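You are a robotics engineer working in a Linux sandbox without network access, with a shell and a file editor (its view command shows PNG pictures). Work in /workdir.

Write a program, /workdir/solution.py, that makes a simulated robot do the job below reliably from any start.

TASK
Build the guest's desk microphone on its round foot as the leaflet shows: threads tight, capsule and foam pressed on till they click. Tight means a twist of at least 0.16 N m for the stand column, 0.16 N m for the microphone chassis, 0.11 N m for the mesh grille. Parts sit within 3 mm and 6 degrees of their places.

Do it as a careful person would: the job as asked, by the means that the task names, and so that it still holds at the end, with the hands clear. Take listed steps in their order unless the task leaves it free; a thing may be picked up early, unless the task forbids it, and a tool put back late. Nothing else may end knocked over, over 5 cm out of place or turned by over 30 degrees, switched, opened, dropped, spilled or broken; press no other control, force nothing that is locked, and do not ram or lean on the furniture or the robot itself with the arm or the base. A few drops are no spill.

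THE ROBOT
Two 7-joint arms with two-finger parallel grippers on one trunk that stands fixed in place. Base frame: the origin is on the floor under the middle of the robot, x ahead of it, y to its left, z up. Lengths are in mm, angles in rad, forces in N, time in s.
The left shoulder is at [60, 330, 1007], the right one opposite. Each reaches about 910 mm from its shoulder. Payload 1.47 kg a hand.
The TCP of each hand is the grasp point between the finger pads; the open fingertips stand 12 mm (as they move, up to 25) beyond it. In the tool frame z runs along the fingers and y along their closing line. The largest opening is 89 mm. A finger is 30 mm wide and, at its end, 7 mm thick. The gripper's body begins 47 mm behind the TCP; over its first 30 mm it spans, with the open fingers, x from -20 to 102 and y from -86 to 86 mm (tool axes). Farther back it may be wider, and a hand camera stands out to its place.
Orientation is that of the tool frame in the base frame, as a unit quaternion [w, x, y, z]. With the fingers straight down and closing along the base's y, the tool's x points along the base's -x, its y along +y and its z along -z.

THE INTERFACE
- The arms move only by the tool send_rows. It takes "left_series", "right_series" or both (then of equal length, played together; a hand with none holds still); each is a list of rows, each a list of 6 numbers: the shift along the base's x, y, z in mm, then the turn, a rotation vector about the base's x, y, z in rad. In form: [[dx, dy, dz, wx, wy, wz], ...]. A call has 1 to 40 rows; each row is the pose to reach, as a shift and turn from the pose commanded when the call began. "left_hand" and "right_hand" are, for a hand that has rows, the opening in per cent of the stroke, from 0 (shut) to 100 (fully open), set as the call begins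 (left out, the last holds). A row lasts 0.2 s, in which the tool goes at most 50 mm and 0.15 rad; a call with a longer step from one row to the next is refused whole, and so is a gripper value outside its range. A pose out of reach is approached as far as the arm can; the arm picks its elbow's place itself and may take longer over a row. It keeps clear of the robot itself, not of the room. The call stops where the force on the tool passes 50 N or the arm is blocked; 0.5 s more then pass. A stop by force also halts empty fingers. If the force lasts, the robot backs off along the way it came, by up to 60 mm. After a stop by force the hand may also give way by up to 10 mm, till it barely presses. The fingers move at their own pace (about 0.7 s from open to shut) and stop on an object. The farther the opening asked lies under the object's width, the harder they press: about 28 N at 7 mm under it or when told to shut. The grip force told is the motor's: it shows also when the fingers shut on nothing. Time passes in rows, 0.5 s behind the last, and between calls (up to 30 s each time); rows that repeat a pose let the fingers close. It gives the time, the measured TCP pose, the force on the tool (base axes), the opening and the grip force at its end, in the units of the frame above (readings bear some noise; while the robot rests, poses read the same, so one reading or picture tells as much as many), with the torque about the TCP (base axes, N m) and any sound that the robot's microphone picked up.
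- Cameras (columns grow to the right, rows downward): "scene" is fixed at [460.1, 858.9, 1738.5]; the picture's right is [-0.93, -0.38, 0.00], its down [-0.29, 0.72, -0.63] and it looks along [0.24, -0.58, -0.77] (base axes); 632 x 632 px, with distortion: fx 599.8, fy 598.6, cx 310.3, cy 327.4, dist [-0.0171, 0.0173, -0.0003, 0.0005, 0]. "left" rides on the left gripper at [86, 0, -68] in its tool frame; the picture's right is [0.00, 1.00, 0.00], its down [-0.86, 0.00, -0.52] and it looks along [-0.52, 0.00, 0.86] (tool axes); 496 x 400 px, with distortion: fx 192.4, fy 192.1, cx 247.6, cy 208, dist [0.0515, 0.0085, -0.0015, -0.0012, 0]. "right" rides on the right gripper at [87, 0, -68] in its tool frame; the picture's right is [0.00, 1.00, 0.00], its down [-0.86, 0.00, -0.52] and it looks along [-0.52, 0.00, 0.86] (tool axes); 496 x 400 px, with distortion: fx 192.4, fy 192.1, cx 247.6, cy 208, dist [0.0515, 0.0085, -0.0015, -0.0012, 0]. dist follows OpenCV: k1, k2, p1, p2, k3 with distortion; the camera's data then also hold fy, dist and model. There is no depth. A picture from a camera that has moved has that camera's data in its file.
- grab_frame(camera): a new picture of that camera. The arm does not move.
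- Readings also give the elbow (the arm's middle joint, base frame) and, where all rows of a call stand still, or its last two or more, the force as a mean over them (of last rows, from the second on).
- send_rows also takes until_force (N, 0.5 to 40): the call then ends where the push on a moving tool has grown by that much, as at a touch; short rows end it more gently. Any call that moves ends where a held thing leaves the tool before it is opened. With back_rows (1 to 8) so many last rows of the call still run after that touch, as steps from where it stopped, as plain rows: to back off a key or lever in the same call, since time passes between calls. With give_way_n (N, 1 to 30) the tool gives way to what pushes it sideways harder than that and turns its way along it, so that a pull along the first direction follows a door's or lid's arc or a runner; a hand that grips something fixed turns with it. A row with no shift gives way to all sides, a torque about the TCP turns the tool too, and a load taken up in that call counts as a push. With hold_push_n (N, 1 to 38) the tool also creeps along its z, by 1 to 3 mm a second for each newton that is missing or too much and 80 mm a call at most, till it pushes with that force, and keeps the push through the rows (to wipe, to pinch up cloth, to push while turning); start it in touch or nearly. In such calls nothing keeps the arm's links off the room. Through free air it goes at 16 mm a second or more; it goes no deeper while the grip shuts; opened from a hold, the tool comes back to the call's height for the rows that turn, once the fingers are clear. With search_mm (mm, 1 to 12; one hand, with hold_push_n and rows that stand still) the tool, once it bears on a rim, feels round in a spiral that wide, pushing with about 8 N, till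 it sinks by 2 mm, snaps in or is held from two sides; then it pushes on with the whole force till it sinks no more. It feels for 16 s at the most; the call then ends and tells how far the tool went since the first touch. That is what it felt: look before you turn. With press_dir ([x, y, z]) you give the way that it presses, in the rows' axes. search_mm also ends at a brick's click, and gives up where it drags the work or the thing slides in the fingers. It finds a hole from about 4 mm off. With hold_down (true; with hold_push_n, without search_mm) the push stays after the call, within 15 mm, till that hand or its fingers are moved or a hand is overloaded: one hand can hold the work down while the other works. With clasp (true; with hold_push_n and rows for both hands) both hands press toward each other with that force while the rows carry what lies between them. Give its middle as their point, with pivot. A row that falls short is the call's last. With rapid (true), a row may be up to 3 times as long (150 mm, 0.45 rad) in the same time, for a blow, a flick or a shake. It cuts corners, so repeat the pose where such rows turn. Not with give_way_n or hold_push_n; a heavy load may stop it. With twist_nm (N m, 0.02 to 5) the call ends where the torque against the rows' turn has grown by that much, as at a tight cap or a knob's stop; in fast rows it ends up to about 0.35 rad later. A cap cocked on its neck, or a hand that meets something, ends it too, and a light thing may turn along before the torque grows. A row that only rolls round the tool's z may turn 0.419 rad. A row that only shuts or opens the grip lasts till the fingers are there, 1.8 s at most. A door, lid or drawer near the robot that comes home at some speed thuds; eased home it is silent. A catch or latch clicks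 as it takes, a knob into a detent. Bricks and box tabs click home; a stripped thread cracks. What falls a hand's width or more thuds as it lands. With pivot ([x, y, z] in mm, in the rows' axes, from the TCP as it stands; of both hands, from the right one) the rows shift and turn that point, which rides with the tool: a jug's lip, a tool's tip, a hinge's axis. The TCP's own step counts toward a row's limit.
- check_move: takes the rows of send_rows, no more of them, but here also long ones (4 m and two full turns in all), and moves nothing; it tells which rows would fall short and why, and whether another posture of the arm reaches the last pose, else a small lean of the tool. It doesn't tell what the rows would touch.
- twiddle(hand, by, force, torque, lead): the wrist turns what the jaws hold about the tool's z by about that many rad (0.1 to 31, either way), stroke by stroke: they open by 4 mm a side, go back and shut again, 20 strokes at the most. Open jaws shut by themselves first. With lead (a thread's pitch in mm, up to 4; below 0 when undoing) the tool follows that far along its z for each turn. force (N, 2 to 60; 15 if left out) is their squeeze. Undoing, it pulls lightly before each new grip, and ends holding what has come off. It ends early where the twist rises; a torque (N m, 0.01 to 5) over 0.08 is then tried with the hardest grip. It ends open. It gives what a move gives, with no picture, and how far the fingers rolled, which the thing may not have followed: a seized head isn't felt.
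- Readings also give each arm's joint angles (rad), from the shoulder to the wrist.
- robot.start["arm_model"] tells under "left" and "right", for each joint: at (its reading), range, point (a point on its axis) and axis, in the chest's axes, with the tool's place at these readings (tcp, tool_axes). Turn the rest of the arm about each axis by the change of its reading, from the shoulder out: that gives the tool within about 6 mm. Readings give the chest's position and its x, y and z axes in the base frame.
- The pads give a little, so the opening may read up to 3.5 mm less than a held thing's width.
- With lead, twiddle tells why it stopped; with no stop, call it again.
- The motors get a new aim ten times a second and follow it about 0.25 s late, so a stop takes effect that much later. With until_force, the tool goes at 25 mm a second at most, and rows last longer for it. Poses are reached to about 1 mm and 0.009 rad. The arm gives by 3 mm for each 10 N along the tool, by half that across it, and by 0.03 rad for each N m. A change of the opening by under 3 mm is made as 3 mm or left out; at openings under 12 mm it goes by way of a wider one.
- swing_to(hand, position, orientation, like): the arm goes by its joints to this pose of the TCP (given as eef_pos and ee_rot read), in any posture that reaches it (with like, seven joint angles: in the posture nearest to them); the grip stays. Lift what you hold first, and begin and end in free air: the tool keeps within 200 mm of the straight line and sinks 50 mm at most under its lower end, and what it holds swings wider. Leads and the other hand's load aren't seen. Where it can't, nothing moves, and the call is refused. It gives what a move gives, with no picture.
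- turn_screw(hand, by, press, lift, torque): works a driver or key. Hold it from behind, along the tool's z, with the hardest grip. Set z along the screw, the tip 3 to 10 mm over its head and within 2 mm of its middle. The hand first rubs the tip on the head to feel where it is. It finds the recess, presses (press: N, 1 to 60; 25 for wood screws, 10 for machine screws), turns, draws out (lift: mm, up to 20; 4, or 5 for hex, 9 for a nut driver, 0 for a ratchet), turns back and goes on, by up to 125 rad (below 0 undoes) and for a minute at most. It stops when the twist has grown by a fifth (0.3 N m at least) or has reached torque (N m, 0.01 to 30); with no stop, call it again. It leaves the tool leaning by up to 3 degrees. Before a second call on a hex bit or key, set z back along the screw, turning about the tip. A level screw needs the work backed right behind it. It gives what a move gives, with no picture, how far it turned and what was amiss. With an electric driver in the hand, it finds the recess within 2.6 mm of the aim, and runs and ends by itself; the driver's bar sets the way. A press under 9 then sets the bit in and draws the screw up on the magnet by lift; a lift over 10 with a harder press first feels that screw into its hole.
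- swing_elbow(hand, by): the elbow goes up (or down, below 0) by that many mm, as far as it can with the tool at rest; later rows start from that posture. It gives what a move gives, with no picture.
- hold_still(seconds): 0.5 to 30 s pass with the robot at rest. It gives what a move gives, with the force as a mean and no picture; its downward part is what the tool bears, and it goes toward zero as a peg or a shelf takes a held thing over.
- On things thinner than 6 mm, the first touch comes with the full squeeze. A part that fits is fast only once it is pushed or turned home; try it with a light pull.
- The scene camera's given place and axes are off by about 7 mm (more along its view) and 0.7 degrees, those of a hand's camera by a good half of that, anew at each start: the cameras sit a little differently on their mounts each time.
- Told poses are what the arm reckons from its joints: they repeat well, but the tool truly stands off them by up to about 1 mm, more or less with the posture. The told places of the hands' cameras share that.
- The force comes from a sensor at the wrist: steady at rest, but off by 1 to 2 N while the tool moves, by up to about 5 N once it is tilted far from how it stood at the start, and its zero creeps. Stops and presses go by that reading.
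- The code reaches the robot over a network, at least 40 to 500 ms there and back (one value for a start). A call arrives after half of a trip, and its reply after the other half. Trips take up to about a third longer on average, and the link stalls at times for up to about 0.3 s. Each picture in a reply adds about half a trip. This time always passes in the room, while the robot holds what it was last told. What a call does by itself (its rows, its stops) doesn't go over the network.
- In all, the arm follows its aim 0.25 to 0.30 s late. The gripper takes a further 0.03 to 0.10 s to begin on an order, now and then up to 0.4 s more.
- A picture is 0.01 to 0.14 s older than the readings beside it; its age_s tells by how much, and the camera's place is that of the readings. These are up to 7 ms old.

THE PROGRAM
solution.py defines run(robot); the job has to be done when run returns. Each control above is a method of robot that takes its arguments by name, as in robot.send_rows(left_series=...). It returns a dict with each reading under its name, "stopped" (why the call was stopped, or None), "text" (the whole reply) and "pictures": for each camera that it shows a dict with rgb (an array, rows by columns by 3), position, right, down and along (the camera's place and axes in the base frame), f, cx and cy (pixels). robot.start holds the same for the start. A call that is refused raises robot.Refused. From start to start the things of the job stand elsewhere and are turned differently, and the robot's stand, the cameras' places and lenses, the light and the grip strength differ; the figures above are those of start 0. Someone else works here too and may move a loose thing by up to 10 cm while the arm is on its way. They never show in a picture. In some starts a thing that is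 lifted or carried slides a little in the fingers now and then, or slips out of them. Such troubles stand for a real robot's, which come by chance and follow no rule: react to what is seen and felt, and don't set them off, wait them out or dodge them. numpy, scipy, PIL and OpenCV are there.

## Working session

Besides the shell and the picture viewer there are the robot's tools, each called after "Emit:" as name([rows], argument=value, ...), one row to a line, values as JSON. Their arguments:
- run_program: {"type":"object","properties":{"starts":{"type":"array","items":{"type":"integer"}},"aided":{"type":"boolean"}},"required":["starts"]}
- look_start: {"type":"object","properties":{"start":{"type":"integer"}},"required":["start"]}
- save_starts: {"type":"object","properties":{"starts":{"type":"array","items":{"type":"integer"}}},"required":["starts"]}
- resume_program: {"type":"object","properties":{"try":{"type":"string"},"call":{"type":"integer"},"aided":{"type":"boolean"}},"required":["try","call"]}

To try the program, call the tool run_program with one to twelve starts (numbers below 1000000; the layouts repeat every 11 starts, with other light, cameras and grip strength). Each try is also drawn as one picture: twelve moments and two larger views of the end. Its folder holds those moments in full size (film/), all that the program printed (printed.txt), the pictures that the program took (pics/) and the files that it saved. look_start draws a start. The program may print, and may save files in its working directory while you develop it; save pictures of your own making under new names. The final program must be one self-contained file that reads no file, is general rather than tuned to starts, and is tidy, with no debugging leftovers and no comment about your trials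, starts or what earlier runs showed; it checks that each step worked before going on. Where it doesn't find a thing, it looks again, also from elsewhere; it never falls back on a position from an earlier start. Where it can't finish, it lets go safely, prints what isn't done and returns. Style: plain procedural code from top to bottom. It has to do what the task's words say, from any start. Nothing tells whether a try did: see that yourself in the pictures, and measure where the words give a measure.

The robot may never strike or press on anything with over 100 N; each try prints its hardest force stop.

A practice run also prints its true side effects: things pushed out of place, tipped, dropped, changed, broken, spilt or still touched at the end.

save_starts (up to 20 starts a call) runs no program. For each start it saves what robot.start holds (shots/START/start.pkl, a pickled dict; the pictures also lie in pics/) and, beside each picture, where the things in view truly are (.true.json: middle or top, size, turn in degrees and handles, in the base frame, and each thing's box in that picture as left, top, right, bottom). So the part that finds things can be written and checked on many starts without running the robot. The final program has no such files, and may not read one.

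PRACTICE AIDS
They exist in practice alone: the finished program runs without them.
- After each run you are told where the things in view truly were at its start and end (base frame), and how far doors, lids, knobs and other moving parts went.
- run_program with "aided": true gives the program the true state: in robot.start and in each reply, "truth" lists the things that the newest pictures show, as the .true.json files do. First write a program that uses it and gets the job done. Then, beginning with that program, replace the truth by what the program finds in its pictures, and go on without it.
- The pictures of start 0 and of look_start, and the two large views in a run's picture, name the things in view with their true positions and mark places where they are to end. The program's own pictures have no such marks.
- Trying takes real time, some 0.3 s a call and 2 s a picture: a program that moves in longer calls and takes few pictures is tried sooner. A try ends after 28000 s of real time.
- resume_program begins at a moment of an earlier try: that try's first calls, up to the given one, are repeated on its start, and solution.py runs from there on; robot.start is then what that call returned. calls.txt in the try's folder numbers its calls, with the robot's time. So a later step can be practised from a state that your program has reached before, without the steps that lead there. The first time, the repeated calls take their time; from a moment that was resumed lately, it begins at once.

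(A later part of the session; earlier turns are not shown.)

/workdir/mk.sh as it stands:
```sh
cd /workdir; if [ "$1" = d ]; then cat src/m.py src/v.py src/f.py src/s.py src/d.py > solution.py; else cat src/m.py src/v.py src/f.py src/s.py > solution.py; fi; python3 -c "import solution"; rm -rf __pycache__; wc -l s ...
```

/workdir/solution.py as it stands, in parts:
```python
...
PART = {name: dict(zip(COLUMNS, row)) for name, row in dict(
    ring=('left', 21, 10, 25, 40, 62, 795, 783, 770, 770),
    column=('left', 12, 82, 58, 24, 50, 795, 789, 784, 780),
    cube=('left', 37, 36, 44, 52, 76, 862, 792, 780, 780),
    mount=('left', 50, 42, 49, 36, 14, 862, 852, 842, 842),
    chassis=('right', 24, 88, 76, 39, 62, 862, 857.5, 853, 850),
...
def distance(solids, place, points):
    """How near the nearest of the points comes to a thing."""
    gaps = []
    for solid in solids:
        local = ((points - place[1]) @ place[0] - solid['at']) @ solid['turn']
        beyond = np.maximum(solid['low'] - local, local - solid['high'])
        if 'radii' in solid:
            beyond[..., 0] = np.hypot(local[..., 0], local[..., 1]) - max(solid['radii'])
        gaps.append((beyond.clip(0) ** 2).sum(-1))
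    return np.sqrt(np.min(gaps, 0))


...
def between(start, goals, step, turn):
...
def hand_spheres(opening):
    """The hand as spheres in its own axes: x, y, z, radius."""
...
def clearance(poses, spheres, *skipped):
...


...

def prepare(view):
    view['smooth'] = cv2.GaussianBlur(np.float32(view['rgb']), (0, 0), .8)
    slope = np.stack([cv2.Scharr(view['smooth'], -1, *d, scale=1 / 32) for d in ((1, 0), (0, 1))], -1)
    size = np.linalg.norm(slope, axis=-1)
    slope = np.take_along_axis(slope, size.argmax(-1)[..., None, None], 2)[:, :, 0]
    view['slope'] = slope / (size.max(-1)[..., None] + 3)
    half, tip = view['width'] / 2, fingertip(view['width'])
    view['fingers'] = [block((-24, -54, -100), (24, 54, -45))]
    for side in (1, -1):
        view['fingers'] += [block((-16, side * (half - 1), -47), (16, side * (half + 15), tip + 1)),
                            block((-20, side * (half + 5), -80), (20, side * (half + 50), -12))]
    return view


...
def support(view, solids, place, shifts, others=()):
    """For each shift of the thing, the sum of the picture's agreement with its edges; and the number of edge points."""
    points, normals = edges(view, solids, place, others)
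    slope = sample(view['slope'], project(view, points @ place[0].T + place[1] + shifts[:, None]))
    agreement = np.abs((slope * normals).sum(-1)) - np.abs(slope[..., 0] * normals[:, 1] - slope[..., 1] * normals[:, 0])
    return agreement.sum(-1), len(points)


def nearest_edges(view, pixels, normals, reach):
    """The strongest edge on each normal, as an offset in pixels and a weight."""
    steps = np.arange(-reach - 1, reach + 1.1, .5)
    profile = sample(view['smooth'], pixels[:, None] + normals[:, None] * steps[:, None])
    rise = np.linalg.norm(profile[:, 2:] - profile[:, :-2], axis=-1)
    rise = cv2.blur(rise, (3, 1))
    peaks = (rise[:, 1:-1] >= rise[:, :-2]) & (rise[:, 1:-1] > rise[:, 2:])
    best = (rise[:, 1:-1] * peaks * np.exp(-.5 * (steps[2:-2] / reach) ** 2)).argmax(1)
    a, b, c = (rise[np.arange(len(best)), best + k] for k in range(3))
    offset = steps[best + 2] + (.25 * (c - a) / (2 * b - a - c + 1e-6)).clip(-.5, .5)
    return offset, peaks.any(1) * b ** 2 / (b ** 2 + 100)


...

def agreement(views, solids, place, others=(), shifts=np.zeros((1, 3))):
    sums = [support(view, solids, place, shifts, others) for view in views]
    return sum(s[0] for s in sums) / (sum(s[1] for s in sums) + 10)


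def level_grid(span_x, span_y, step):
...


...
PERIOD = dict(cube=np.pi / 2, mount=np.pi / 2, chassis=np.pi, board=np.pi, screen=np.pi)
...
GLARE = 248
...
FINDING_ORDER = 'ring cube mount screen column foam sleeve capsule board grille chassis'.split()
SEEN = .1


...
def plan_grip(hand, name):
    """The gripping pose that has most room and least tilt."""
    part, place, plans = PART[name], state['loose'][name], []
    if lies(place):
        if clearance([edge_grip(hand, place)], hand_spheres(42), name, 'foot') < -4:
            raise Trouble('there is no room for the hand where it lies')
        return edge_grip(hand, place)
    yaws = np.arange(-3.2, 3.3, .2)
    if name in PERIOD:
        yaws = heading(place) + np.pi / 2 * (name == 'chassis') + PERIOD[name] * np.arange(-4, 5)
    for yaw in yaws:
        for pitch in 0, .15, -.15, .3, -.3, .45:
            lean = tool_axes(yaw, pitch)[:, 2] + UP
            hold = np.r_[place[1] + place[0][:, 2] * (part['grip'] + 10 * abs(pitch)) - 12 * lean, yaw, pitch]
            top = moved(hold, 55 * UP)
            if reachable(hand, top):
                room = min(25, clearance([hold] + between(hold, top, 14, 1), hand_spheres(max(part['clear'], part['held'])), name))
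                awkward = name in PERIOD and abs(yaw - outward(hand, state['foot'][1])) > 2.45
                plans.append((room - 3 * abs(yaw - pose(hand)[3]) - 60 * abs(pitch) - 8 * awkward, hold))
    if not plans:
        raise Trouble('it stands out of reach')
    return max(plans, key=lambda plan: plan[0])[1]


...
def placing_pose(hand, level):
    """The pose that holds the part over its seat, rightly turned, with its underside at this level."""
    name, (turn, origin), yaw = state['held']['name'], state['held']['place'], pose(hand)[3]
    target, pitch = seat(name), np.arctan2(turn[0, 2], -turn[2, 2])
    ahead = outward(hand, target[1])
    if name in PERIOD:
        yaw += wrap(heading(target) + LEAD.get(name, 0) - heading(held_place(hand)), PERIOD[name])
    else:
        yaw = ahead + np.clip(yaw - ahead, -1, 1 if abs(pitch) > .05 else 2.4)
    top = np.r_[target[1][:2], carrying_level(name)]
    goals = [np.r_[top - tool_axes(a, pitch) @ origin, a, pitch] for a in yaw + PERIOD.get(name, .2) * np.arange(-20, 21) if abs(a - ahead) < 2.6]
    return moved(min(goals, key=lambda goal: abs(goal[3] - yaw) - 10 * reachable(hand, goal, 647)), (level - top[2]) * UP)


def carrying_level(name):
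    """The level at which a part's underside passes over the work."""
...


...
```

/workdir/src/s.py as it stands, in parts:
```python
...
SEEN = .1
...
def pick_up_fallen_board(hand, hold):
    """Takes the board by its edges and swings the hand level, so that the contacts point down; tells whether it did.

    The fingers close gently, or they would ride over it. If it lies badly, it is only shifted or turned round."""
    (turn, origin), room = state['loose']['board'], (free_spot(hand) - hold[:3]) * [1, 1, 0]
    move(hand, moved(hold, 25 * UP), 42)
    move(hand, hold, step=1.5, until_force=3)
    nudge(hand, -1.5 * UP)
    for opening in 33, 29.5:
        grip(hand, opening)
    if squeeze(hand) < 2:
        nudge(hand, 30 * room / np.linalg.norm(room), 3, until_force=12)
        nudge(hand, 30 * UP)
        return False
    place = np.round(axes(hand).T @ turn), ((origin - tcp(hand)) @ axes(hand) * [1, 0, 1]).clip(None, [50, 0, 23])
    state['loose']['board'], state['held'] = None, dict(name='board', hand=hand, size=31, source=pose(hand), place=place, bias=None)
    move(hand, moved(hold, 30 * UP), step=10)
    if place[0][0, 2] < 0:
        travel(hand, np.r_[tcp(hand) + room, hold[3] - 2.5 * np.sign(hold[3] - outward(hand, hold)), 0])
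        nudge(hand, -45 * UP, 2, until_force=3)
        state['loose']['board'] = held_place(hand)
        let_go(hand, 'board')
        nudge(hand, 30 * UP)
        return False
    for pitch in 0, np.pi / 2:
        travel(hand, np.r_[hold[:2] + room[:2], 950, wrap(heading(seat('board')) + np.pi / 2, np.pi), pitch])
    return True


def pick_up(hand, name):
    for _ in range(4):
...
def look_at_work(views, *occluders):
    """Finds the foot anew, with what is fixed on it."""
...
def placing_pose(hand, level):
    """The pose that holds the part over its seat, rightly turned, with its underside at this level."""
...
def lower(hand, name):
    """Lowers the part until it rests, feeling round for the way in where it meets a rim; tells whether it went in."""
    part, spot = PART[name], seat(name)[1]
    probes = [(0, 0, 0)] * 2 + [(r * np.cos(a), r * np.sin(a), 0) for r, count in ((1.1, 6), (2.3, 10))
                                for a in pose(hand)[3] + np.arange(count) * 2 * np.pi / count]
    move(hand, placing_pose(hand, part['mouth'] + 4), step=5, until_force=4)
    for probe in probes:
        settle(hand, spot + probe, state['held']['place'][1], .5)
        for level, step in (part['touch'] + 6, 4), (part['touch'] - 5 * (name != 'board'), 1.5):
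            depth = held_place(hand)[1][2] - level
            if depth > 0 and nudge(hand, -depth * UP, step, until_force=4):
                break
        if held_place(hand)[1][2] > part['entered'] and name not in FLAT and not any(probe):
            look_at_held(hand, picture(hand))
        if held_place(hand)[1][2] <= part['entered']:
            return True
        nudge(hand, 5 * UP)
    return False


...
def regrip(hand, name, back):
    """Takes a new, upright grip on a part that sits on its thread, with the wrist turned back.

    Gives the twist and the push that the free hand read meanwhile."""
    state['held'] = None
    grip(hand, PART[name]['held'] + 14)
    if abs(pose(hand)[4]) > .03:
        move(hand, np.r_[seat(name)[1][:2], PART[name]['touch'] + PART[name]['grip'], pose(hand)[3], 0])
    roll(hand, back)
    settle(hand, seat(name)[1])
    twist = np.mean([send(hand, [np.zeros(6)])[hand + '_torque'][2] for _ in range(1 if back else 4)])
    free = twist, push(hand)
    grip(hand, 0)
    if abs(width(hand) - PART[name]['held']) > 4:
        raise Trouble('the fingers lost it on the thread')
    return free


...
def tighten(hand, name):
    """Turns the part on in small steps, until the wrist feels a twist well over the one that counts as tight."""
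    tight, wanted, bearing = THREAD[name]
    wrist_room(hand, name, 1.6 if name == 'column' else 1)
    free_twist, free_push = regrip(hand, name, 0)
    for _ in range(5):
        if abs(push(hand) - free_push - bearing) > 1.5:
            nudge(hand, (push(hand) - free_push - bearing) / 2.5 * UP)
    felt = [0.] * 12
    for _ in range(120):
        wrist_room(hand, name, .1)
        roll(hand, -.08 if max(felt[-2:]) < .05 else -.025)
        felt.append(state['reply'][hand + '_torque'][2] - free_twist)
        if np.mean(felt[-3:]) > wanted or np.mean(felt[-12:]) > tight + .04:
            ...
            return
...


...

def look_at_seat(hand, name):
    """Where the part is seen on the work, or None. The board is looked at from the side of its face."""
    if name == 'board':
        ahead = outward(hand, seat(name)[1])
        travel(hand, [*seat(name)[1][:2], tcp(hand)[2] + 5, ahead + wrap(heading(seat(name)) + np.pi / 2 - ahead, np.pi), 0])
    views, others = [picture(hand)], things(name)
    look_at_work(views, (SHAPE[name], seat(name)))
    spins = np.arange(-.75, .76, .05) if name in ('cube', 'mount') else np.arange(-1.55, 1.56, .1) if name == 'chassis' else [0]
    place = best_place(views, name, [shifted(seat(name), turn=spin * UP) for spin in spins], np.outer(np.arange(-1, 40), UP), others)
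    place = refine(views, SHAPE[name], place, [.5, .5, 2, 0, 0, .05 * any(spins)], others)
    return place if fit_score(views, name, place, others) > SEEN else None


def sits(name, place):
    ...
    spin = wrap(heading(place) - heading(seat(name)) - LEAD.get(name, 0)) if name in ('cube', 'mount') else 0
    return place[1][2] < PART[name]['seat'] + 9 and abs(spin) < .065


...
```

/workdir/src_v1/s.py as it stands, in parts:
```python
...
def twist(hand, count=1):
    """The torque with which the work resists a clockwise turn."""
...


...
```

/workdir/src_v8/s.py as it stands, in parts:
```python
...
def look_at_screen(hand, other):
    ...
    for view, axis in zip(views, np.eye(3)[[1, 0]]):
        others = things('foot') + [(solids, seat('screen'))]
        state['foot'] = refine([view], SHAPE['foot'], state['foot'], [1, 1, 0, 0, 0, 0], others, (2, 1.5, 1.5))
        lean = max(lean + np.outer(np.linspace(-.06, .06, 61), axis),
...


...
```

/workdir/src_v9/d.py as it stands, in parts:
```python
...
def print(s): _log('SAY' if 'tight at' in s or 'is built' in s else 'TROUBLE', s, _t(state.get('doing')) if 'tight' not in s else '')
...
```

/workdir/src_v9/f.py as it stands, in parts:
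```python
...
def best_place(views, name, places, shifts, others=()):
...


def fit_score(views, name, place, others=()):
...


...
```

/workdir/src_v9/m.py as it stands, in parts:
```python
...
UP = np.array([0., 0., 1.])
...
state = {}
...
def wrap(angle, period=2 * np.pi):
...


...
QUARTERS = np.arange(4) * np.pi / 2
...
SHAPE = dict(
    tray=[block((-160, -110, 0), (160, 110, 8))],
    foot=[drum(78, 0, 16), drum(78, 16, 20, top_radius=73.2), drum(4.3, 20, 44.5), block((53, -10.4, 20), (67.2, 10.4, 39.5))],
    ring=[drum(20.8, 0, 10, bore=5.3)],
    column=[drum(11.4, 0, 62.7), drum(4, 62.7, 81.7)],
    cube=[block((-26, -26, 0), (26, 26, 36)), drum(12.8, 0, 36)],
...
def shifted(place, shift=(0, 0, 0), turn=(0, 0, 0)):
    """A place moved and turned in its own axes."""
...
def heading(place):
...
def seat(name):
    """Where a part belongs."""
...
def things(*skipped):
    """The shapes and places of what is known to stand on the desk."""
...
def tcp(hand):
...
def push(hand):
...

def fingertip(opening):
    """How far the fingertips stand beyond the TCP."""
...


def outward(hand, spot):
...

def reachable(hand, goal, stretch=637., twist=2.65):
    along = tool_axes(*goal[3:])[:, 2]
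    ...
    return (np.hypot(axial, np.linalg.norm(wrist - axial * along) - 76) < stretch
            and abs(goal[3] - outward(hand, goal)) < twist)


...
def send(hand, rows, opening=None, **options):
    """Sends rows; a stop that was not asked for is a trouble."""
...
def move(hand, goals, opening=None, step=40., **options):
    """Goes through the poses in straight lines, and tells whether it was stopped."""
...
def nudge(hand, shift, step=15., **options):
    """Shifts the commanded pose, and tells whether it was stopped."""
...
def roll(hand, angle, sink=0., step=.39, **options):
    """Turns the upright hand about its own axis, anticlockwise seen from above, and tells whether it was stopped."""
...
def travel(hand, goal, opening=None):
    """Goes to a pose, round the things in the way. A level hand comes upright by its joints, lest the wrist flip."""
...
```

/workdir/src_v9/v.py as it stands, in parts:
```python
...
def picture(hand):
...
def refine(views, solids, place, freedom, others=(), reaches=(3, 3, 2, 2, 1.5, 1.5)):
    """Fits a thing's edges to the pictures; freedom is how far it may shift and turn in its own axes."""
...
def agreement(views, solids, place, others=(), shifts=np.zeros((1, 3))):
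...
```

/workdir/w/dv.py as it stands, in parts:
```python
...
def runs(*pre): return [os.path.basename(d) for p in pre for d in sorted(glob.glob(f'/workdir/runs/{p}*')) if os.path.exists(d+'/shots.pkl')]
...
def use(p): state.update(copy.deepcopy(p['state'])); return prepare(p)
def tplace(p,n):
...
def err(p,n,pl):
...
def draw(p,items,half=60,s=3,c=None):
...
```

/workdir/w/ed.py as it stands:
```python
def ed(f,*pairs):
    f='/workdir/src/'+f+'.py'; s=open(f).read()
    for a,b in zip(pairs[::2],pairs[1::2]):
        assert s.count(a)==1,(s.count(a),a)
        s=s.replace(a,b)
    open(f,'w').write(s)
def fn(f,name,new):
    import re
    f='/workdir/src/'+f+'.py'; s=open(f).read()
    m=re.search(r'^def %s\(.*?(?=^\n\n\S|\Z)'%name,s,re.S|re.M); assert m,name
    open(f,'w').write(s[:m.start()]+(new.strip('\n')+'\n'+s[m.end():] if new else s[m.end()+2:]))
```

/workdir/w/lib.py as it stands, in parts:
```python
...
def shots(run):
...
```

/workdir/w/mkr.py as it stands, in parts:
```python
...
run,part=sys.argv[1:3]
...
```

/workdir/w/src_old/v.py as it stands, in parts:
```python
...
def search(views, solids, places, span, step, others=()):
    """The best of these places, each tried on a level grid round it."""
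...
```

```bash
cd /workdir/w && cat > t46.py <<'E'
from dv import *
S=shots('042_start99'); p=use(S[44])
t=tplace(p,'chassis'); 
import dv
dv.picture=lambda h:p
pl=look_at_seat('right','chassis'); print(err(p,'chassis',pl), err(p,'foot',state['foot']))
ims=[draw(p,[('chassis',pl)],half=60,s=5)]
for a in range(0,15,2):
    q=shifted(seat('chassis'),turn=np.radians(a)*UP); q2=refine([p],SHAPE['chassis'],q,[.5,.5,2,0,0,.05],things('chassis')); q3=refine([p],SHAPE['chassis'],q,[1.5,1.5,2,0,0,.05],things('chassis'))
    print(a,agreement([p],SHAPE['chassis'],q,things()),err(p,'chassis',q2),agreement([p],SHAPE['chassis'],q2,things()),err(p,'chassis',q3),agreement([p],SHAPE['chassis'],q3,things()))
ims.append(draw(p,[('chassis',t)],half=60,s=5))
cv2.imwrite('/workdir/w/o.png',np.hstack(ims)[...,::-1])
E
python3 t46.py
```

```text
[ 1.49  0.19  1.35 -4.15] [ 1.74  0.26  0.   -0.82]
0 [0.41] [ 1.5   0.18  1.39 -5.3 ] [0.42] [ 1.39  0.15  1.19 -5.24] [0.42]
2 [0.42] [ 1.51  0.19  1.39 -4.45] [0.42] [ 1.39  0.16  1.17 -4.43] [0.42]
4 [0.43] [ 1.52  0.21  1.42 -3.7 ] [0.42] [ 1.41  0.18  1.21 -3.8 ] [0.42]
6 [0.42] [ 1.52  0.22  1.43 -3.01] [0.42] [ 1.44  0.19  1.29 -3.08] [0.42]
8 [0.43] [ 1.51  0.23  1.47 -2.37] [0.43] [ 1.39  0.2   1.29 -2.4 ] [0.43]
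10 [0.43] [ 1.54  0.23  1.59 -1.49] [0.43] [ 1.48  0.21  1.46 -1.53] [0.43]
12 [0.43] [ 1.59  0.23  1.68 -0.69] [0.43] [ 1.54  0.22  1.6  -0.7 ] [0.44]
14 [0.43] [1.65 0.22 1.81 0.3 ] [0.43] [1.61 0.22 1.73 0.22] [0.43]
```

View /workdir/w/o.png

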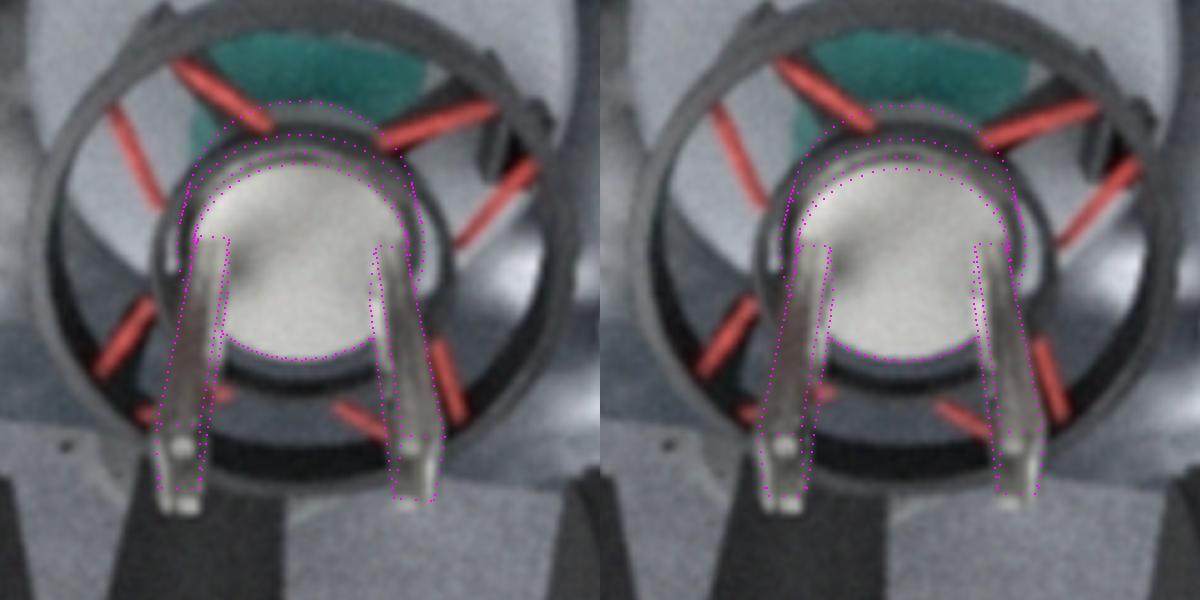

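```bash
cd /workdir/w && cat > t47.py <<'E'
from dv import *
import dv
E=[]
for r in runs('037','038','041','042'):
    S=shots(r); o=[]
    a=[q for q in S if q['tag']=='look_at_seat' and q['state'].get('doing')=='chassis' and q['truth']['chassis']['foot_top_z'][0]==850]
    b=[q for q in S if q['tag']=='bring_over' and q['state'].get('doing')=='board']
    c=[q for q in S if q['tag']=='bring_over' and q['state'].get('doing')=='sleeve']
    if not (a and b and c): continue
    for q in a[-1],b[0]:
        p=use(q); dv.picture=lambda h:p; state['spin']={}; state['built']=[n for n in state['built'] if n!='chassis']
        pl=look_at_seat('right','chassis'); o+=[err(p,'chassis',pl)[3], fit_score([p],'chassis',pl,things('chassis')) if pl else 0]
    E.append(o)
E=np.array(E); print(len(E)); print(np.nanpercentile(E,[0,5,50,95,100],axis=0), np.nanstd(E,0), np.isnan(E).sum(0))
p=use(b[0]); cv2.imwrite('/workdir/w/o.png',draw(p,[('chassis',tplace(p,'chassis'))],half=60,s=4)[...,::-1])
E
python3 t47.py
```

```text
42
[[-2.23  0.29 -1.43  0.31]
 [-1.51  0.31 -1.14  0.33]
 [-0.17  0.37 -0.07  0.44]
 [ 1.13  0.43  1.11  0.51]
 [ 1.27  0.45  1.48  0.51]] [0.82 0.04 0.74 0.06] [0 0 0 0]
```

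View /workdir/w/o.png

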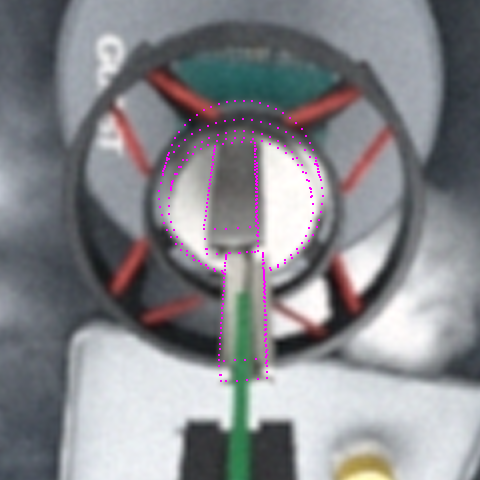

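```bash
cd /workdir/w && cat > t47.py <<'E'
from dv import *
import dv
E=[]
def est(views,name='chassis'):
    others=things(name); look_at_work(views, (SHAPE[name], seat(name)))
    spins=np.arange(-1.55, 1.56, .1)
    place = best_place(views, name, [shifted(seat(name), turn=spin * UP) for spin in spins], np.outer(np.arange(-1, 40), UP), others)
    return refine(views, SHAPE[name], place, [.5, .5, 2, 0, 0, .05 * any(spins)], others)
for r in runs('037','038','041','042'):
    S=shots(r); o=[]
    a=[q for q in S if q['tag']=='look_at_seat' and q['state'].get('doing')=='chassis' and q['truth']['chassis']['foot_top_z'][0]==850]
    b=[q for q in S if q['tag']=='bring_over' and q['state'].get('doing')=='board']
    if not (a and b): continue
    for V in [a[-1]],[b[0]],[a[-1],b[0]]:
        V=[use(q) for q in V]; state['spin']={}; state['built']=[n for n in state['built'] if n!='chassis']
        o+=[err(V[0],'chassis',est(V))[3]]
    E.append(o)
E=np.array(E); print(len(E),E[-1]); print(np.nanpercentile(E,[0,5,50,95,100],axis=0), np.nanstd(E,0), np.isnan(E).sum(0))
E
python3 t47.py; grep -h "lower/nudge.*<board.* z93" /workdir/runs/0[234]*/log.txt | awk '{for(i=1;i<=NF;i++) if($i=="w") print $(i-1)}' | sort -n | uniq -c | tr '\n' ';'
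```

```text
43 [-4.15  0.42 -0.19]
[[-4.15 -1.43 -1.54]
 [-1.67 -1.14 -1.13]
 [-0.19  0.01 -0.19]
 [ 1.11  1.1   0.82]
 [ 1.27  1.48  1.21]] [1.   0.73 0.66] [0 0 0]
      1 -0.02;     18 -0.01;     53 0.0;     54 0.01;     35 0.02;      2 0.03;      3 0.04;     14 0.06;     18 0.07;     20 0.08;     22 0.09;      9 0.1;      6 0.11;      2 0.12;      1 0.25;      4 0.29;      4 0.3;      1 0.31;     10 0.32;     11 0.33;      7 0.34;      6 0.35;      5 0.36;      5 0.37;      1 0.38;      3 0.39;
```

```bash
cd /workdir && grep -v "   \. " runs/042_start94/log.txt | awk '/===== mount/{f=1} /===== board/{f=0} f' | cut -c1-170; grep -v "   \. " runs/042_start103/log.txt | awk '/===== grille/{f=1} /TROUBLE/{f=0} f' | cut -c1-150;  awk '$1>=320 && $1<=328' runs/042_start103/log.txt | grep "   \. " | cut -c1-175 | sed 's/q \[[^]]*\]//; s/fit_part\///'; python3 - <<'E'
import re,glob
for n in 'mount','cube':
  o=[]
  for f in sorted(glob.glob('/workdir/runs/03[678]*/log.txt')+glob.glob('/workdir/runs/04[12]*/log.txt')):
    L=open(f).read(); e=L[L.rfind(' end '):]
    if 'is built' not in L: continue
    s=re.findall(r'seated \d+ \[ *(\S+) +(\S+) +(\S+) *\] <%s'%n,L)
    o.append((int(re.search(r'<%s \S+ \S+ z\d+ y(-?\d+)'%n,e)[1])-int(re.search(r'<foot \S+ \S+ z\d+ y(-?\d+)',e)[1]),float(s[-1][1])))
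  print(n,sorted(((a+45)%90-45,b) for a,b in o))
E
```

```text
 162   316 ===== mount
 164   321 find mount [35] 0.53 [ 0.2 -0.2 -1.1  0.7] 
 166   324 find mount [35, 36] 0.54 [ 0.  -0.3 -1.   0.8] 
 170   330 hold mount 36.0 [-1.5  0. ] [-0.1 -0.1 49. ] [ 0.1  0.4 -1.   0.4]
 172   333 held 38 [-0.1 -0.2 49.6] [ 0.4  0.3 -1.4  0.1]
 174   340 held 39 [ 0.3 -0.5 48.9] [-0.1  0.1 -1.3  2. ]
 174   340 work [39] [583.9  44.1 750. ] [0.9 0.1 0.  0.2]
 181   351 lowered [ 0.4 -0.3 -1.5] <mount 1 0 z841 y-91 t0> False
 184   354 work [40] [583.8  44.2 750. ] [0.8 0.2 0.  0.1]
 184   354 seated 40 [-1.1  0.2 42.9] <mount 1 0 z842 y-91 t0> False
 185   360 ===== chassis
 187   362 find chassis [41] 0.3 [ 1.3 -0.2 -0.  -0.5] 
 189   367 find chassis [41, 42] 0.36 [ 1.3 -0.3  0.2 -0.4] 
 193   376 hold chassis 38.7 [0. 0.] [-0.6  0.  76.7] [ 1.2 -0.1  0.2  0.5]
 196   382 held 44 [-0.7  0.  76.5] [0.9 0.6 0.8 1.7]
 196   382 work [44] [584.2  43.7 750. ] [ 1.2 -0.3  0.   0.2]
 200   389 lowered [-0.2  0.1  3.7] <chassis 1 0 z854 y-73 t0> False
 261   474 SAY The chassis is tight at 0.33 N m. 
 261   474 tight chassis <chassis 0 0 z850 y-92 t0> <foot 584 44 z750 y-91 t0> <column 0 0 z780 y-131 t0> <mount 0 0 z842 y-94 t0>
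 264   477 work [45] [584.3  43.8 750. ] [ 0.3 -0.2  0.  -0.2]
 264   477 seated 45 [ 0.7 -2.  36.2] <chassis 0 0 z850 y-93 t0> False
 318   613 ===== grille
 320   618 find grille [59] 0.39 [ 0.3  0.  -0.1  0. ] 
 322   622 find grille [59, 60] 0.41 [ 0.4 -0.  -0.4  0. ] 
 321   618    . approach/travel/move r 10 [ 706.6 -350.5  842.4] F [-0.7 -0.2  0.6] 0.0 w 70.6  <grille 87 -295 z754 y-88 t0>  
 323   622    . pick_up/move r 1 [ 707.8 -351.5  833.6] F [-0.5 -0.7  0.5] 0.01 w 70.6  <grille 42 -336 z754 y-82 t0>  
 324   624    . pick_up/descend/move r 9 [ 708.3 -350.6  792. ] F [-0.9 -0.3  0. ] 0.02 w 70.6  <grille 42 -336 z754 y-82 t0>  
 325   627    . pick_up/take_hold/grip r 1 [ 708.  -350.3  791.9] F [-0.8 -0.4  0. ] 0.02 w 0.0  <grille 42 -336 z754 y-82 t0>  
 326   628    . fit/free_hand/grip r 1 [ 708.  -350.4  791.9] F [-0.8 -0.4  0.1] 0.01 w 12.1  <grille 42 -336 z754 y-82 t0>  
 327   630    . fit/free_hand/nudge r 5 [ 708.4 -350.4  851.7] F [-0.3 -0.3  0.2] 0.02 w 12.1  <grille 42 -336 z754 y-82 t0>  
 328   631    . withdraw/travel/move r 8 [ 429.1 -330.5  998.8] F [-1.1 -0.3  0.4] 0.02 w 12.1  <grille 42 -336 z754 y-82 t0>  
mount [(-4, 0.2), (-2, 1.6), (-2, 1.9), (-2, 2.4), (-1, 2.0), (-1, 2.0), (-1, 2.1), (-1, 2.3), (-1, 2.3), (-1, 2.3), (-1, 2.5), (-1, 2.5), (-1, 2.5), (-1, 2.6), (-1, 2.8), (-1, 2.8), (-1, 2.9), (-1, 3.0), (0, 2.5), (0, 2.8), (0, 2.9), (0, 3.2), (0, 3.4), (0, 3.8), (0, 3.9), (0, 4.3), (1, 3.5), (1, 3.6), (1, 3.7), (1, 3.7), (1, 3.7), (1, 3.8), (1, 3.9), (1, 4.3), (2, 3.8), (2, 3.9), (2, 3.9), (2, 3.9), (2, 5.1), (2, 5.3), (2, 5.4), (2, 5.5), (2, 5.6)]
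cube [(-2, -1.5), (-2, -1.3), (-1, -1.6), (-1, -1.6), (-1, -1.2), (-1, -0.9), (-1, -0.4), (0, -1.2), (0, -0.6), (0, -0.4), (0, -0.4), (0, -0.3), (0, -0.3), (0, -0.3), (0, -0.2), (0, -0.2), (0, -0.1), (0, -0.1), (0, -0.1), (0, 0.0), (0, -0.0), (0, -0.0), (0, -0.0), (0, 0.1), (0, 0.2), (0, 0.2), (0, 0.3), (0, 0.4), (0, 0.5), (0, 0.6), (1, 0.3), (1, 0.4), (1, 0.4), (1, 0.4), (1, 0.5), (1, 0.8), (1, 0.8), (1, 0.8), (1, 0.8), (1, 1.0), (1, 1.0), (1, 1.3), (2, 1.5)]
```

```bash
cd /workdir/w && cat > e1.py <<'E'
from ed import *
fn('s','look_at_seat','''def look_at_seat(hand, name):
    """Where the part is seen on the work, or None. The board is looked at face on, the chassis across and along its rails."""
    views, others, ahead = [], things(name), outward(hand, seat(name)[1])
    for side in dict(board=QUARTERS[[1]], chassis=QUARTERS[[1, 0]]).get(name, ()):
        travel(hand, [*seat(name)[1][:2], tcp(hand)[2] + 5, ahead + wrap(heading(seat(name)) + side - ahead, np.pi), 0])
        views.append(picture(hand))
    views = views or [picture(hand)]
    look_at_work(views, (SHAPE[name], seat(name)))
    spins = np.arange(-.75, .76, .05) if name in ('cube', 'mount') else np.arange(-1.55, 1.56, .1) if name == 'chassis' else [0]
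    place = best_place(views, name, [shifted(seat(name), turn=spin * UP) for spin in spins], np.outer(np.arange(-1, 40), UP), others)
    place = refine(views, SHAPE[name], place, [.5, .5, 2, 0, 0, .05 * any(spins)], others)
    return place if fit_score(views, name, place, others) > SEEN else None
''')
ed('m','''def fingertip(opening):''','''def twist(hand):
    return state['reply'][hand + '_torque'][2]


def fingertip(opening):''',
"def reachable(hand, goal, stretch=637., twist=2.65):","def reachable(hand, goal, stretch=637., swivel=2.65):",
"outward(hand, goal)) < twist)","outward(hand, goal)) < swivel)")
ed('s','''    move(hand, placing_pose(hand, part['mouth'] + 4), step=5, until_force=4)
''','''    move(hand, placing_pose(hand, part['mouth'] + 4), step=5, until_force=4)
    free = twist(hand)
''','''            return True
        nudge(hand, 5 * UP)
''','''            return True
        askew = name == 'board' and abs(twist(hand) - free) > .045
        roll(hand, .03 * askew * np.sign(twist(hand) - free), -5)
''','''    """Lowers the part until it rests, feeling round for the way in where it meets a rim; tells whether it went in."""
''','''    """Lowers the part until it rests, and tells whether it went in.

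    Where it meets a rim it feels round for the way in, and the board turns the way that the rails twist it."""
''','''    twist = np.mean([send(hand, [np.zeros(6)])[hand + '_torque'][2] for _ in range(1 if back else 4)])
    free = twist, push(hand)
''','''    free = np.mean([send(hand, [np.zeros(6)])[hand + '_torque'][2] for _ in range(1 if back else 4)]), push(hand)
''',"felt.append(state['reply'][hand + '_torque'][2] - free_twist)","felt.append(twist(hand) - free_twist)",
"abs(spin) < .065","abs(spin) < .055")
E
python3 e1.py; cd ..; grep -n "twist" src/*.py | cut -c1-150; python3 w/mkr.py 042_start99 board
```

```text
src/m.py:146:def twist(hand):
src/s.py:313:# For each thread: the twist that counts as tight, the twist that it is turned to, and the push on it meanwhile.
src/s.py:376:    Where it meets a rim it feels round for the way in, and the board turns the way that the rails twist it."""
src/s.py:381:    free = twist(hand)
src/s.py:392:        askew = name == 'board' and abs(twist(hand) - free) > .045
src/s.py:393:        roll(hand, .03 * askew * np.sign(twist(hand) - free), -5)
src/s.py:405:    Gives the twist and the push that the free hand read meanwhile."""
src/s.py:434:        if roll(hand, -stroke, lead * stroke, step, twist_nm=.2):
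src/s.py:440:    """Turns the part on in small steps, until the wrist feels a twist well over the one that counts as tight."""
src/s.py:443:    free_twist, free_push = regrip(hand, name, 0)
src/s.py:451:        felt.append(twist(hand) - free_twist)
call 255
```

Emit:
resume_program(try="042_start99", call=255, aided=true)

```text
start 99: the program ran to its end; ended at 827 s after 215 calls; force stops 0; side effects: none; picture: runs/043_start99/film.png
truly, at the start (base frame, mm): damper ring middle [583.0, 150.0, 759.0], turned -87.0 degrees; logo cube middle [572.0, 360.0, 772.0], turned -87.0 degrees; shock mount middle [669.0, 325.0, 775.0], turned -87.0 degrees; preamp board middle [580.0, -376.0, 781.0], turned -95.0 degrees; body sleeve middle [587.0, -276.0, 786.0], turned -95.0 degrees; pop screen middle [698.0, 149.0, 868.0], turned -87.0 degrees; stand column middle [577.0, 255.0, 795.0], turned -87.0 degrees; microphone chassis middle [596.0, -177.0, 798.0], turned -95.0 degrees; microphone capsule middle [695.0, -185.0, 769.0], turned -95.0 degrees; mesh grille middle [687.0, -285.0, 779.0], turned -95.0 degrees; foam windscreen middle [679.0, -384.0, 781.0], turned -95.0 degrees; microphone parts tray middle [637.0, -281.0, 758.0], turned -95.0 degrees; round stand foot middle [670.0, 0.0, 772.0], turned -90.0 degrees; host boom swivel middle [814.0, -187.0, 847.0], turned to -0.0 degrees (shut 0.0, open 40.0)
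truly, at the end (base frame, mm): logo cube middle [667.0, 4.0, 798.0], turned -89.0 degrees; shock mount middle [666.0, 3.0, 863.0], turned -89.0 degrees; body sleeve middle [667.0, 4.0, 902.0], turned -97.0 degrees; pop screen middle [667.0, -56.0, 884.0], turned -89.0 degrees; stand column middle [666.0, 4.0, 821.0], turned -129.0 degrees; microphone chassis middle [666.0, 4.0, 894.0], turned -81.0 degrees; mesh grille middle [666.0, 4.0, 959.0], turned -113.0 degrees; foam windscreen middle [666.0, 4.0, 967.0], turned -94.0 degrees; stand parts tray middle [632.0, 263.0, 762.0], turned -87.0 degrees; microphone parts tray middle [639.0, -281.0, 758.0], turned -94.0 degrees; guest fader middle [640.0, -635.0, 788.0], slid to 60.0 (shut 0.0, open 60.0); guest boom swivel middle [804.0, 171.0, 847.0], turned to -0.0 degrees (shut 0.0, open 40.0); host boom swivel middle [814.0, -187.0, 847.0], turned to -0.0 degrees (shut 0.0, open 40.0); dial middle [680.0, 630.0, 798.0], turned to 0.0 degrees (shut 0.0, open 355.0); binder clip middle [810.0, -290.0, 758.0], turned -70.0 degrees
truly, parts that move: host boom swivel turns from 0 (shut) to 40 (open) degrees: -0 at the start, -0 to -0 on the way, -0 at the end; dial turns from 0 (shut) to 355 (open) degrees: 0 at the start, 0 to 0 on the way, 0 at the end; guest boom swivel turns from 0 (shut) to 40 (open) degrees: -0 at the start, -0 to -0 on the way, -0 at the end; guest fader slides from 0 (shut) to 60 (open) mm: 60 at the start, 60 to 60 on the way, 60 at the end; guest mute button slides from 0 (shut) to 2 (open) mm: -0 at the start, -0 to -0 on the way, -0 at the end
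```

```bash
cd /workdir && awk '$1>=11 && $1<=24' runs/043_start99/log.txt | cut -c1-160 | sed 's/q \[[^]]*\]//; s/fit_part\///'; cp -r src src_v10
```

```text
  11   494    . bring_over/move r 1 [ 615.6    1.1 1017.7] F [ 0.  -0.1  0.5] 0.01 w 2.4  <board 0 0 z954 y-84 t1>  
  12   495    . lower/move r 3 [ 614.6    0.8 1005. ] F [ 0.2 -0.2  0.5] 0.0 w 2.4  <board 0 0 z941 y-84 t0>  
  13   496    . lower/settle/nudge r 1 [ 615.2    1.3 1004.8] F [ 0.1 -0.2  0.4] 0.0 w 2.4  <board 0 0 z941 y-84 t0>  
  14   497    . lower/nudge r 8 [615.5   1.4 997. ] F [0.3 0.2 0.9] 0.1 w 2.4  <board 1 0 z933 y-84 t0>  ['stopped in row 5 (right ha
  15   499    . lower/roll r 1 [ 615.5    1.2 1001.4] F [ 0.  -0.1  0.6] -0.01 w 2.4  <board 1 0 z938 y-83 t0>  
  16   500    . lower/nudge r 7 [615.5   1.6 995.3] F [ 0.3  0.2 -0.6] 0.14 w 2.4  <board 1 0 z932 y-82 t0>  ['stopped in row 4 (righ
  17   502    . lower/roll r 1 [ 615.7    1.3 1001.4] F [ 0.  -0.4  0.4] 0.0 w 2.4  <board 1 0 z937 y-81 t0>  
  18   502    . lower/settle/nudge r 1 [ 615.3    2.2 1001.1] F [ 0.3 -0.2  0.4] 0.0 w 2.4  <board 0 1 z937 y-81 t0>  
  19   503    . lower/nudge r 7 [615.    2.5 974. ] F [ 0.3 -0.2  0.5] 0.01 w 2.4  <board 0 1 z910 y-81 t0>  
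  20   506    . lower/nudge r 4 [615.1   2.4 969. ] F [ 0.2 -0.3  0.7] 0.0 w 2.4  <board 0 1 z906 y-81 t0>  
  20   507 lowered [-0.4  1.2 29.5] <board 0 1 z906 y-81 t0> False
  21   507    . let_go/grip r 1 [615.    2.5 968.9] F [ 0.2 -0.2  0.8] 0.0 w 50.4  <board 1 0 z876 y-80 t0>  
  22   508    . fit/nudge r 1 [615.    1.9 973.9] F [ 0.1 -0.2  0.4] 0.0 w 50.4  <board 1 0 z876 y-80 t0>  
  23   509    . look_at_seat/travel/move r 14 [615.4   1.2 979.3] F [ 0.  -0.1  0.7] 0.0 w 50.4  <board 1 0 z876 y-80 t0>  
  24   513 work [3] [615.3   1.3 750. ] [ 1.3  0.3  0.  -1.1]
  24   513 seated 3 [ 3.2 -0.  27.1] <board 1 0 z876 y-80 t0> False
  24   513 ===== sleeve
```

```bash
cd /workdir && sh mk.sh && python3 -m pyflakes solution.py 2>&1 | head; python3 - <<'E'
import ast,re,collections
s=open('/workdir/solution.py').read(); t=ast.parse(s)
names=collections.Counter(n.id for n in ast.walk(t) if isinstance(n,ast.Name) and isinstance(n.ctx,ast.Load))
top=[n.name for n in t.body if isinstance(n,ast.FunctionDef)]+[x.id for n in t.body if isinstance(n,ast.Assign) for x in ast.walk(n.targets[0]) if isinstance(x,ast.Name)]
print('unused',[n for n in top if not names[n]])
fs={n.name for n in t.body if isinstance(n,ast.FunctionDef)}
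for f in t.body:
    if isinstance(f,ast.FunctionDef):
        st={n.id for n in ast.walk(f) if isinstance(n,ast.Name) and isinstance(n.ctx,ast.Store)}|{a.arg for a in f.args.args}
        ld={n.id for n in ast.walk(f) if isinstance(n,ast.Name) and isinstance(n.ctx,ast.Load)}
        if st-ld-{'_'} or st&fs: print(f.name,'unused',st-ld-{'_'},'shadows',st&fs)
print(collections.Counter(len(l)//10*10 for l in s.split('\n') if len(l)>119))
E
awk 'length>128 {print FILENAME":"FNR": "$0}' src/m.py src/v.py src/f.py src/s.py | cut -c5-
```

```text
1453 solution.py
python3.13: No module named pyflakes
unused ['run']
distance unused set() shadows {'gaps'}
support unused set() shadows {'agreement'}
nearest_edges unused set() shadows {'peaks'}
Counter({120: 37, 130: 11, 140: 1})
m.py:268:     return (np.array([behind] + [distance(solids, place, centres) for solids, place in things(*skipped)]) - spheres[:, 3]).min((1, 2))
m.py:311:         rim = [(part['radius'] * np.cos(a), part['radius'] * np.sin(a), z) for a in np.arange(12) * np.pi / 6 for z in (0, part['height'])]
v.py:63:             radii = [np.linalg.norm((start + ray * t[:, None])[:, :2], axis=1) for t in (nearest.clip(enter, leave), enter, leave)]
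v.py:165:         change = np.linalg.solve(sum(s[0][:6, :6] for s in sums) + np.diag(stiffness), sum(s[1][:6] for s in sums) - stiffness * total)
f.py:157:     heat = np.max([sample(likeness(view, 'board'), project(view, spots[:, None] + level_grid(20, 20, 8))).mean(-1) for view in views], 0)
s.py:42:         state['white'][hand] = np.median([white / white.mean() for white in whites if 20 < white.max() < GLARE] or [np.ones(3)], 0)
s.py:147:                 room = min(25, clearance([hold] + between(hold, top, 14, 1), hand_spheres(max(part['clear'], part['held'])), name))
s.py:281:     state['loose']['board'], state['held'] = None, dict(name='board', hand=hand, size=31, source=pose(hand), place=place, bias=None)
s.py:349:     goals = [np.r_[top - tool_axes(a, pitch) @ origin, a, pitch] for a in yaw + PERIOD.get(name, .2) * np.arange(-20, 21) if abs(a - ahead) < 2.6]
s.py:496:     place = best_place(views, name, [shifted(seat(name), turn=spin * UP) for spin in spins], np.outer(np.arange(-1, 40), UP), others)
s.py:631:         turn, spot = refine([view], SHAPE['foot'], state['foot'], [3, 3, 0, 0, 0, 0], things('foot') + [(solids, seat('screen'))])
s.py:756:         print('Stopped: %s. Not fitted: %s.' % (trouble, ', '.join(name for name in PART if name not in state['built']) or 'nothing'))
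```

```bash
cd /workdir/w && cat > e1.py <<'E'
from ed import *
ed('m',"    gaps = []\n    for solid in solids:\n        local","    squares = []\n    for solid in solids:\n        local",
"gaps.append((beyond.clip(0) ** 2).sum(-1))\n    return np.sqrt(np.min(gaps, 0))","squares.append((beyond.clip(0) ** 2).sum(-1))\n    return np.sqrt(np.min(squares, 0))",
'"""How near the nearest of the points comes to a thing."""','"""How far each of the points is from a thing."""',
"    return (np.array([behind] + [distance(solids, place, centres) for solids, place in things(*skipped)]) - spheres[:, 3]).min((1, 2))",
"    distances = [behind] + [distance(solids, place, centres) for solids, place in things(*skipped)]\n    return (np.array(distances) - spheres[:, 3]).min((1, 2))",
"np.sin(a), z) for a in np.arange(12) * np.pi / 6 for z","np.sin(a), z)\n               for a in np.arange(12) * np.pi / 6 for z")
ed('v',"axis=1) for t in (nearest.clip","axis=1)\n                     for t in (nearest.clip",
"np.diag(stiffness), sum(s[1][:6] for","np.diag(stiffness),\n                                 sum(s[1][:6] for",
"    agreement = np.abs((slope","    match = np.abs((slope","return agreement.sum(-1), len(points)","return match.sum(-1), len(points)",
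"    peaks = (rise","    crests = (rise","* peaks * np.exp","* crests * np.exp","peaks.any(1)","crests.any(1)",
"def prepare(view):\n",'def prepare(view):\n    """Adds to a picture its edges, and the fingers that hide a part of it."""\n',
"def agreement(views, solids, place, others=(), shifts=np.zeros((1, 3))):\n",'def agreement(views, solids, place, others=(), shifts=np.zeros((1, 3))):\n    """For each shift of the thing, how well its edges agree with the pictures, up to 1."""\n')
ed('f',"level_grid(20, 20, 8))).mean(-1) for view in views], 0)","level_grid(20, 20, 8))).mean(-1)\n                   for view in views], 0)")
ed('s',"        state['white'][hand] = np.median([white / white.mean() for white in whites if 20 < white.max() < GLARE] or [np.ones(3)], 0)",
"        tints = [white / white.mean() for white in whites if 20 < white.max() < GLARE]\n        state['white'][hand] = np.median(tints or [np.ones(3)], 0)",
"                room = min(25, clearance([hold] + between(hold, top, 14, 1), hand_spheres(max(part['clear'], part['held'])), name))",
"                room = min(25, clearance([hold] + between(hold, top, 14, 1), spheres, name))",
"    yaws = np.arange(-3.2, 3.3, .2)\n","    yaws, spheres = np.arange(-3.2, 3.3, .2), hand_spheres(max(part['clear'], part['held']))\n",
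"    state['loose']['board'], state['held'] = None, dict(","    state['loose']['board'] = None\n    state['held'] = dict(",
"    top = np.r_[target[1][:2], carrying_level(name)]\n","    top, yaws = np.r_[target[1][:2], carrying_level(name)], yaw + PERIOD.get(name, .2) * np.arange(-20, 21)\n",
"for a in yaw + PERIOD.get(name, .2) * np.arange(-20, 21) if","for a in yaws if",
"    place = best_place(views, name, [shifted(seat(name), turn=spin * UP) for spin in spins], np.outer(np.arange(-1, 40), UP), others)",
"    places = [shifted(seat(name), turn=spin * UP) for spin in spins]\n    place = best_place(views, name, places, np.outer(np.arange(-1, 40), UP), others)",
"        turn, spot = refine([view], SHAPE['foot'], state['foot'], [3, 3, 0, 0, 0, 0], things('foot') + [(solids, seat('screen'))])",
"        others = things('foot') + [(solids, seat('screen'))]\n        turn, spot = refine([view], SHAPE['foot'], state['foot'], [3, 3, 0, 0, 0, 0], others)",
"        print('Stopped: %s. Not fitted: %s.' % (trouble, ', '.join(name for name in PART if name not in state['built']) or 'nothing'))",
"        missing = [name for name in PART if name not in state['built']]\n        print('Stopped: %s. Not fitted: %s.' % (trouble, ', '.join(missing) or 'nothing'))",
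"SEEN = .1\n","# The least score at which a thing counts as seen.\nSEEN = .1\n")
E
python3 e1.py; cd ..; sh mk.sh; rm -rf src_v10; cp -r src src_v10; cp solution.py final_v10.py; grep -n "#" solution.py | cut -c1-140 | head -40
```

```text
1466 solution.py
17:# The parts in the leaflet's order. 'grip' is the TCP's height over the part's underside, 'held' and 'clear' are
18:# the openings on the part and off it. The underside meets the work at 'mouth', is known to have gone in below
19:# 'entered', comes to rest at 'touch' and ends at 'seat'.
41:# Shapes
118:# Moving
322:# Seeing
523:# Finding
540:# The piece of each thing that has its look; hues as middle, spread and least saturation; the turn after which
541:# a part that is not round looks the same.
548:# The board and the screen lean in the slots that hold them on their trays.
550:# Pixels this bright have lost their tint.
699:# Getting ready
702:# The least score at which a thing counts as seen.
806:# Picking up
808:# The mount is held by spreading the fingers inside it, and the foam must stay round.
810:# The holding hand's camera sees these only edge-on.
1010:# Fitting
1012:# For each thread: the twist that counts as tight, the twist that it is turned to, and the push on it meanwhile.
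1013:# The push holds the foot still, and squeezes the ring so that the column stays tight under the later parts.
1017:# Tightening the chassis carries it, and the mount under it, this far beyond whole turns.
1245:# The pop screen
1373:# The whole job
```

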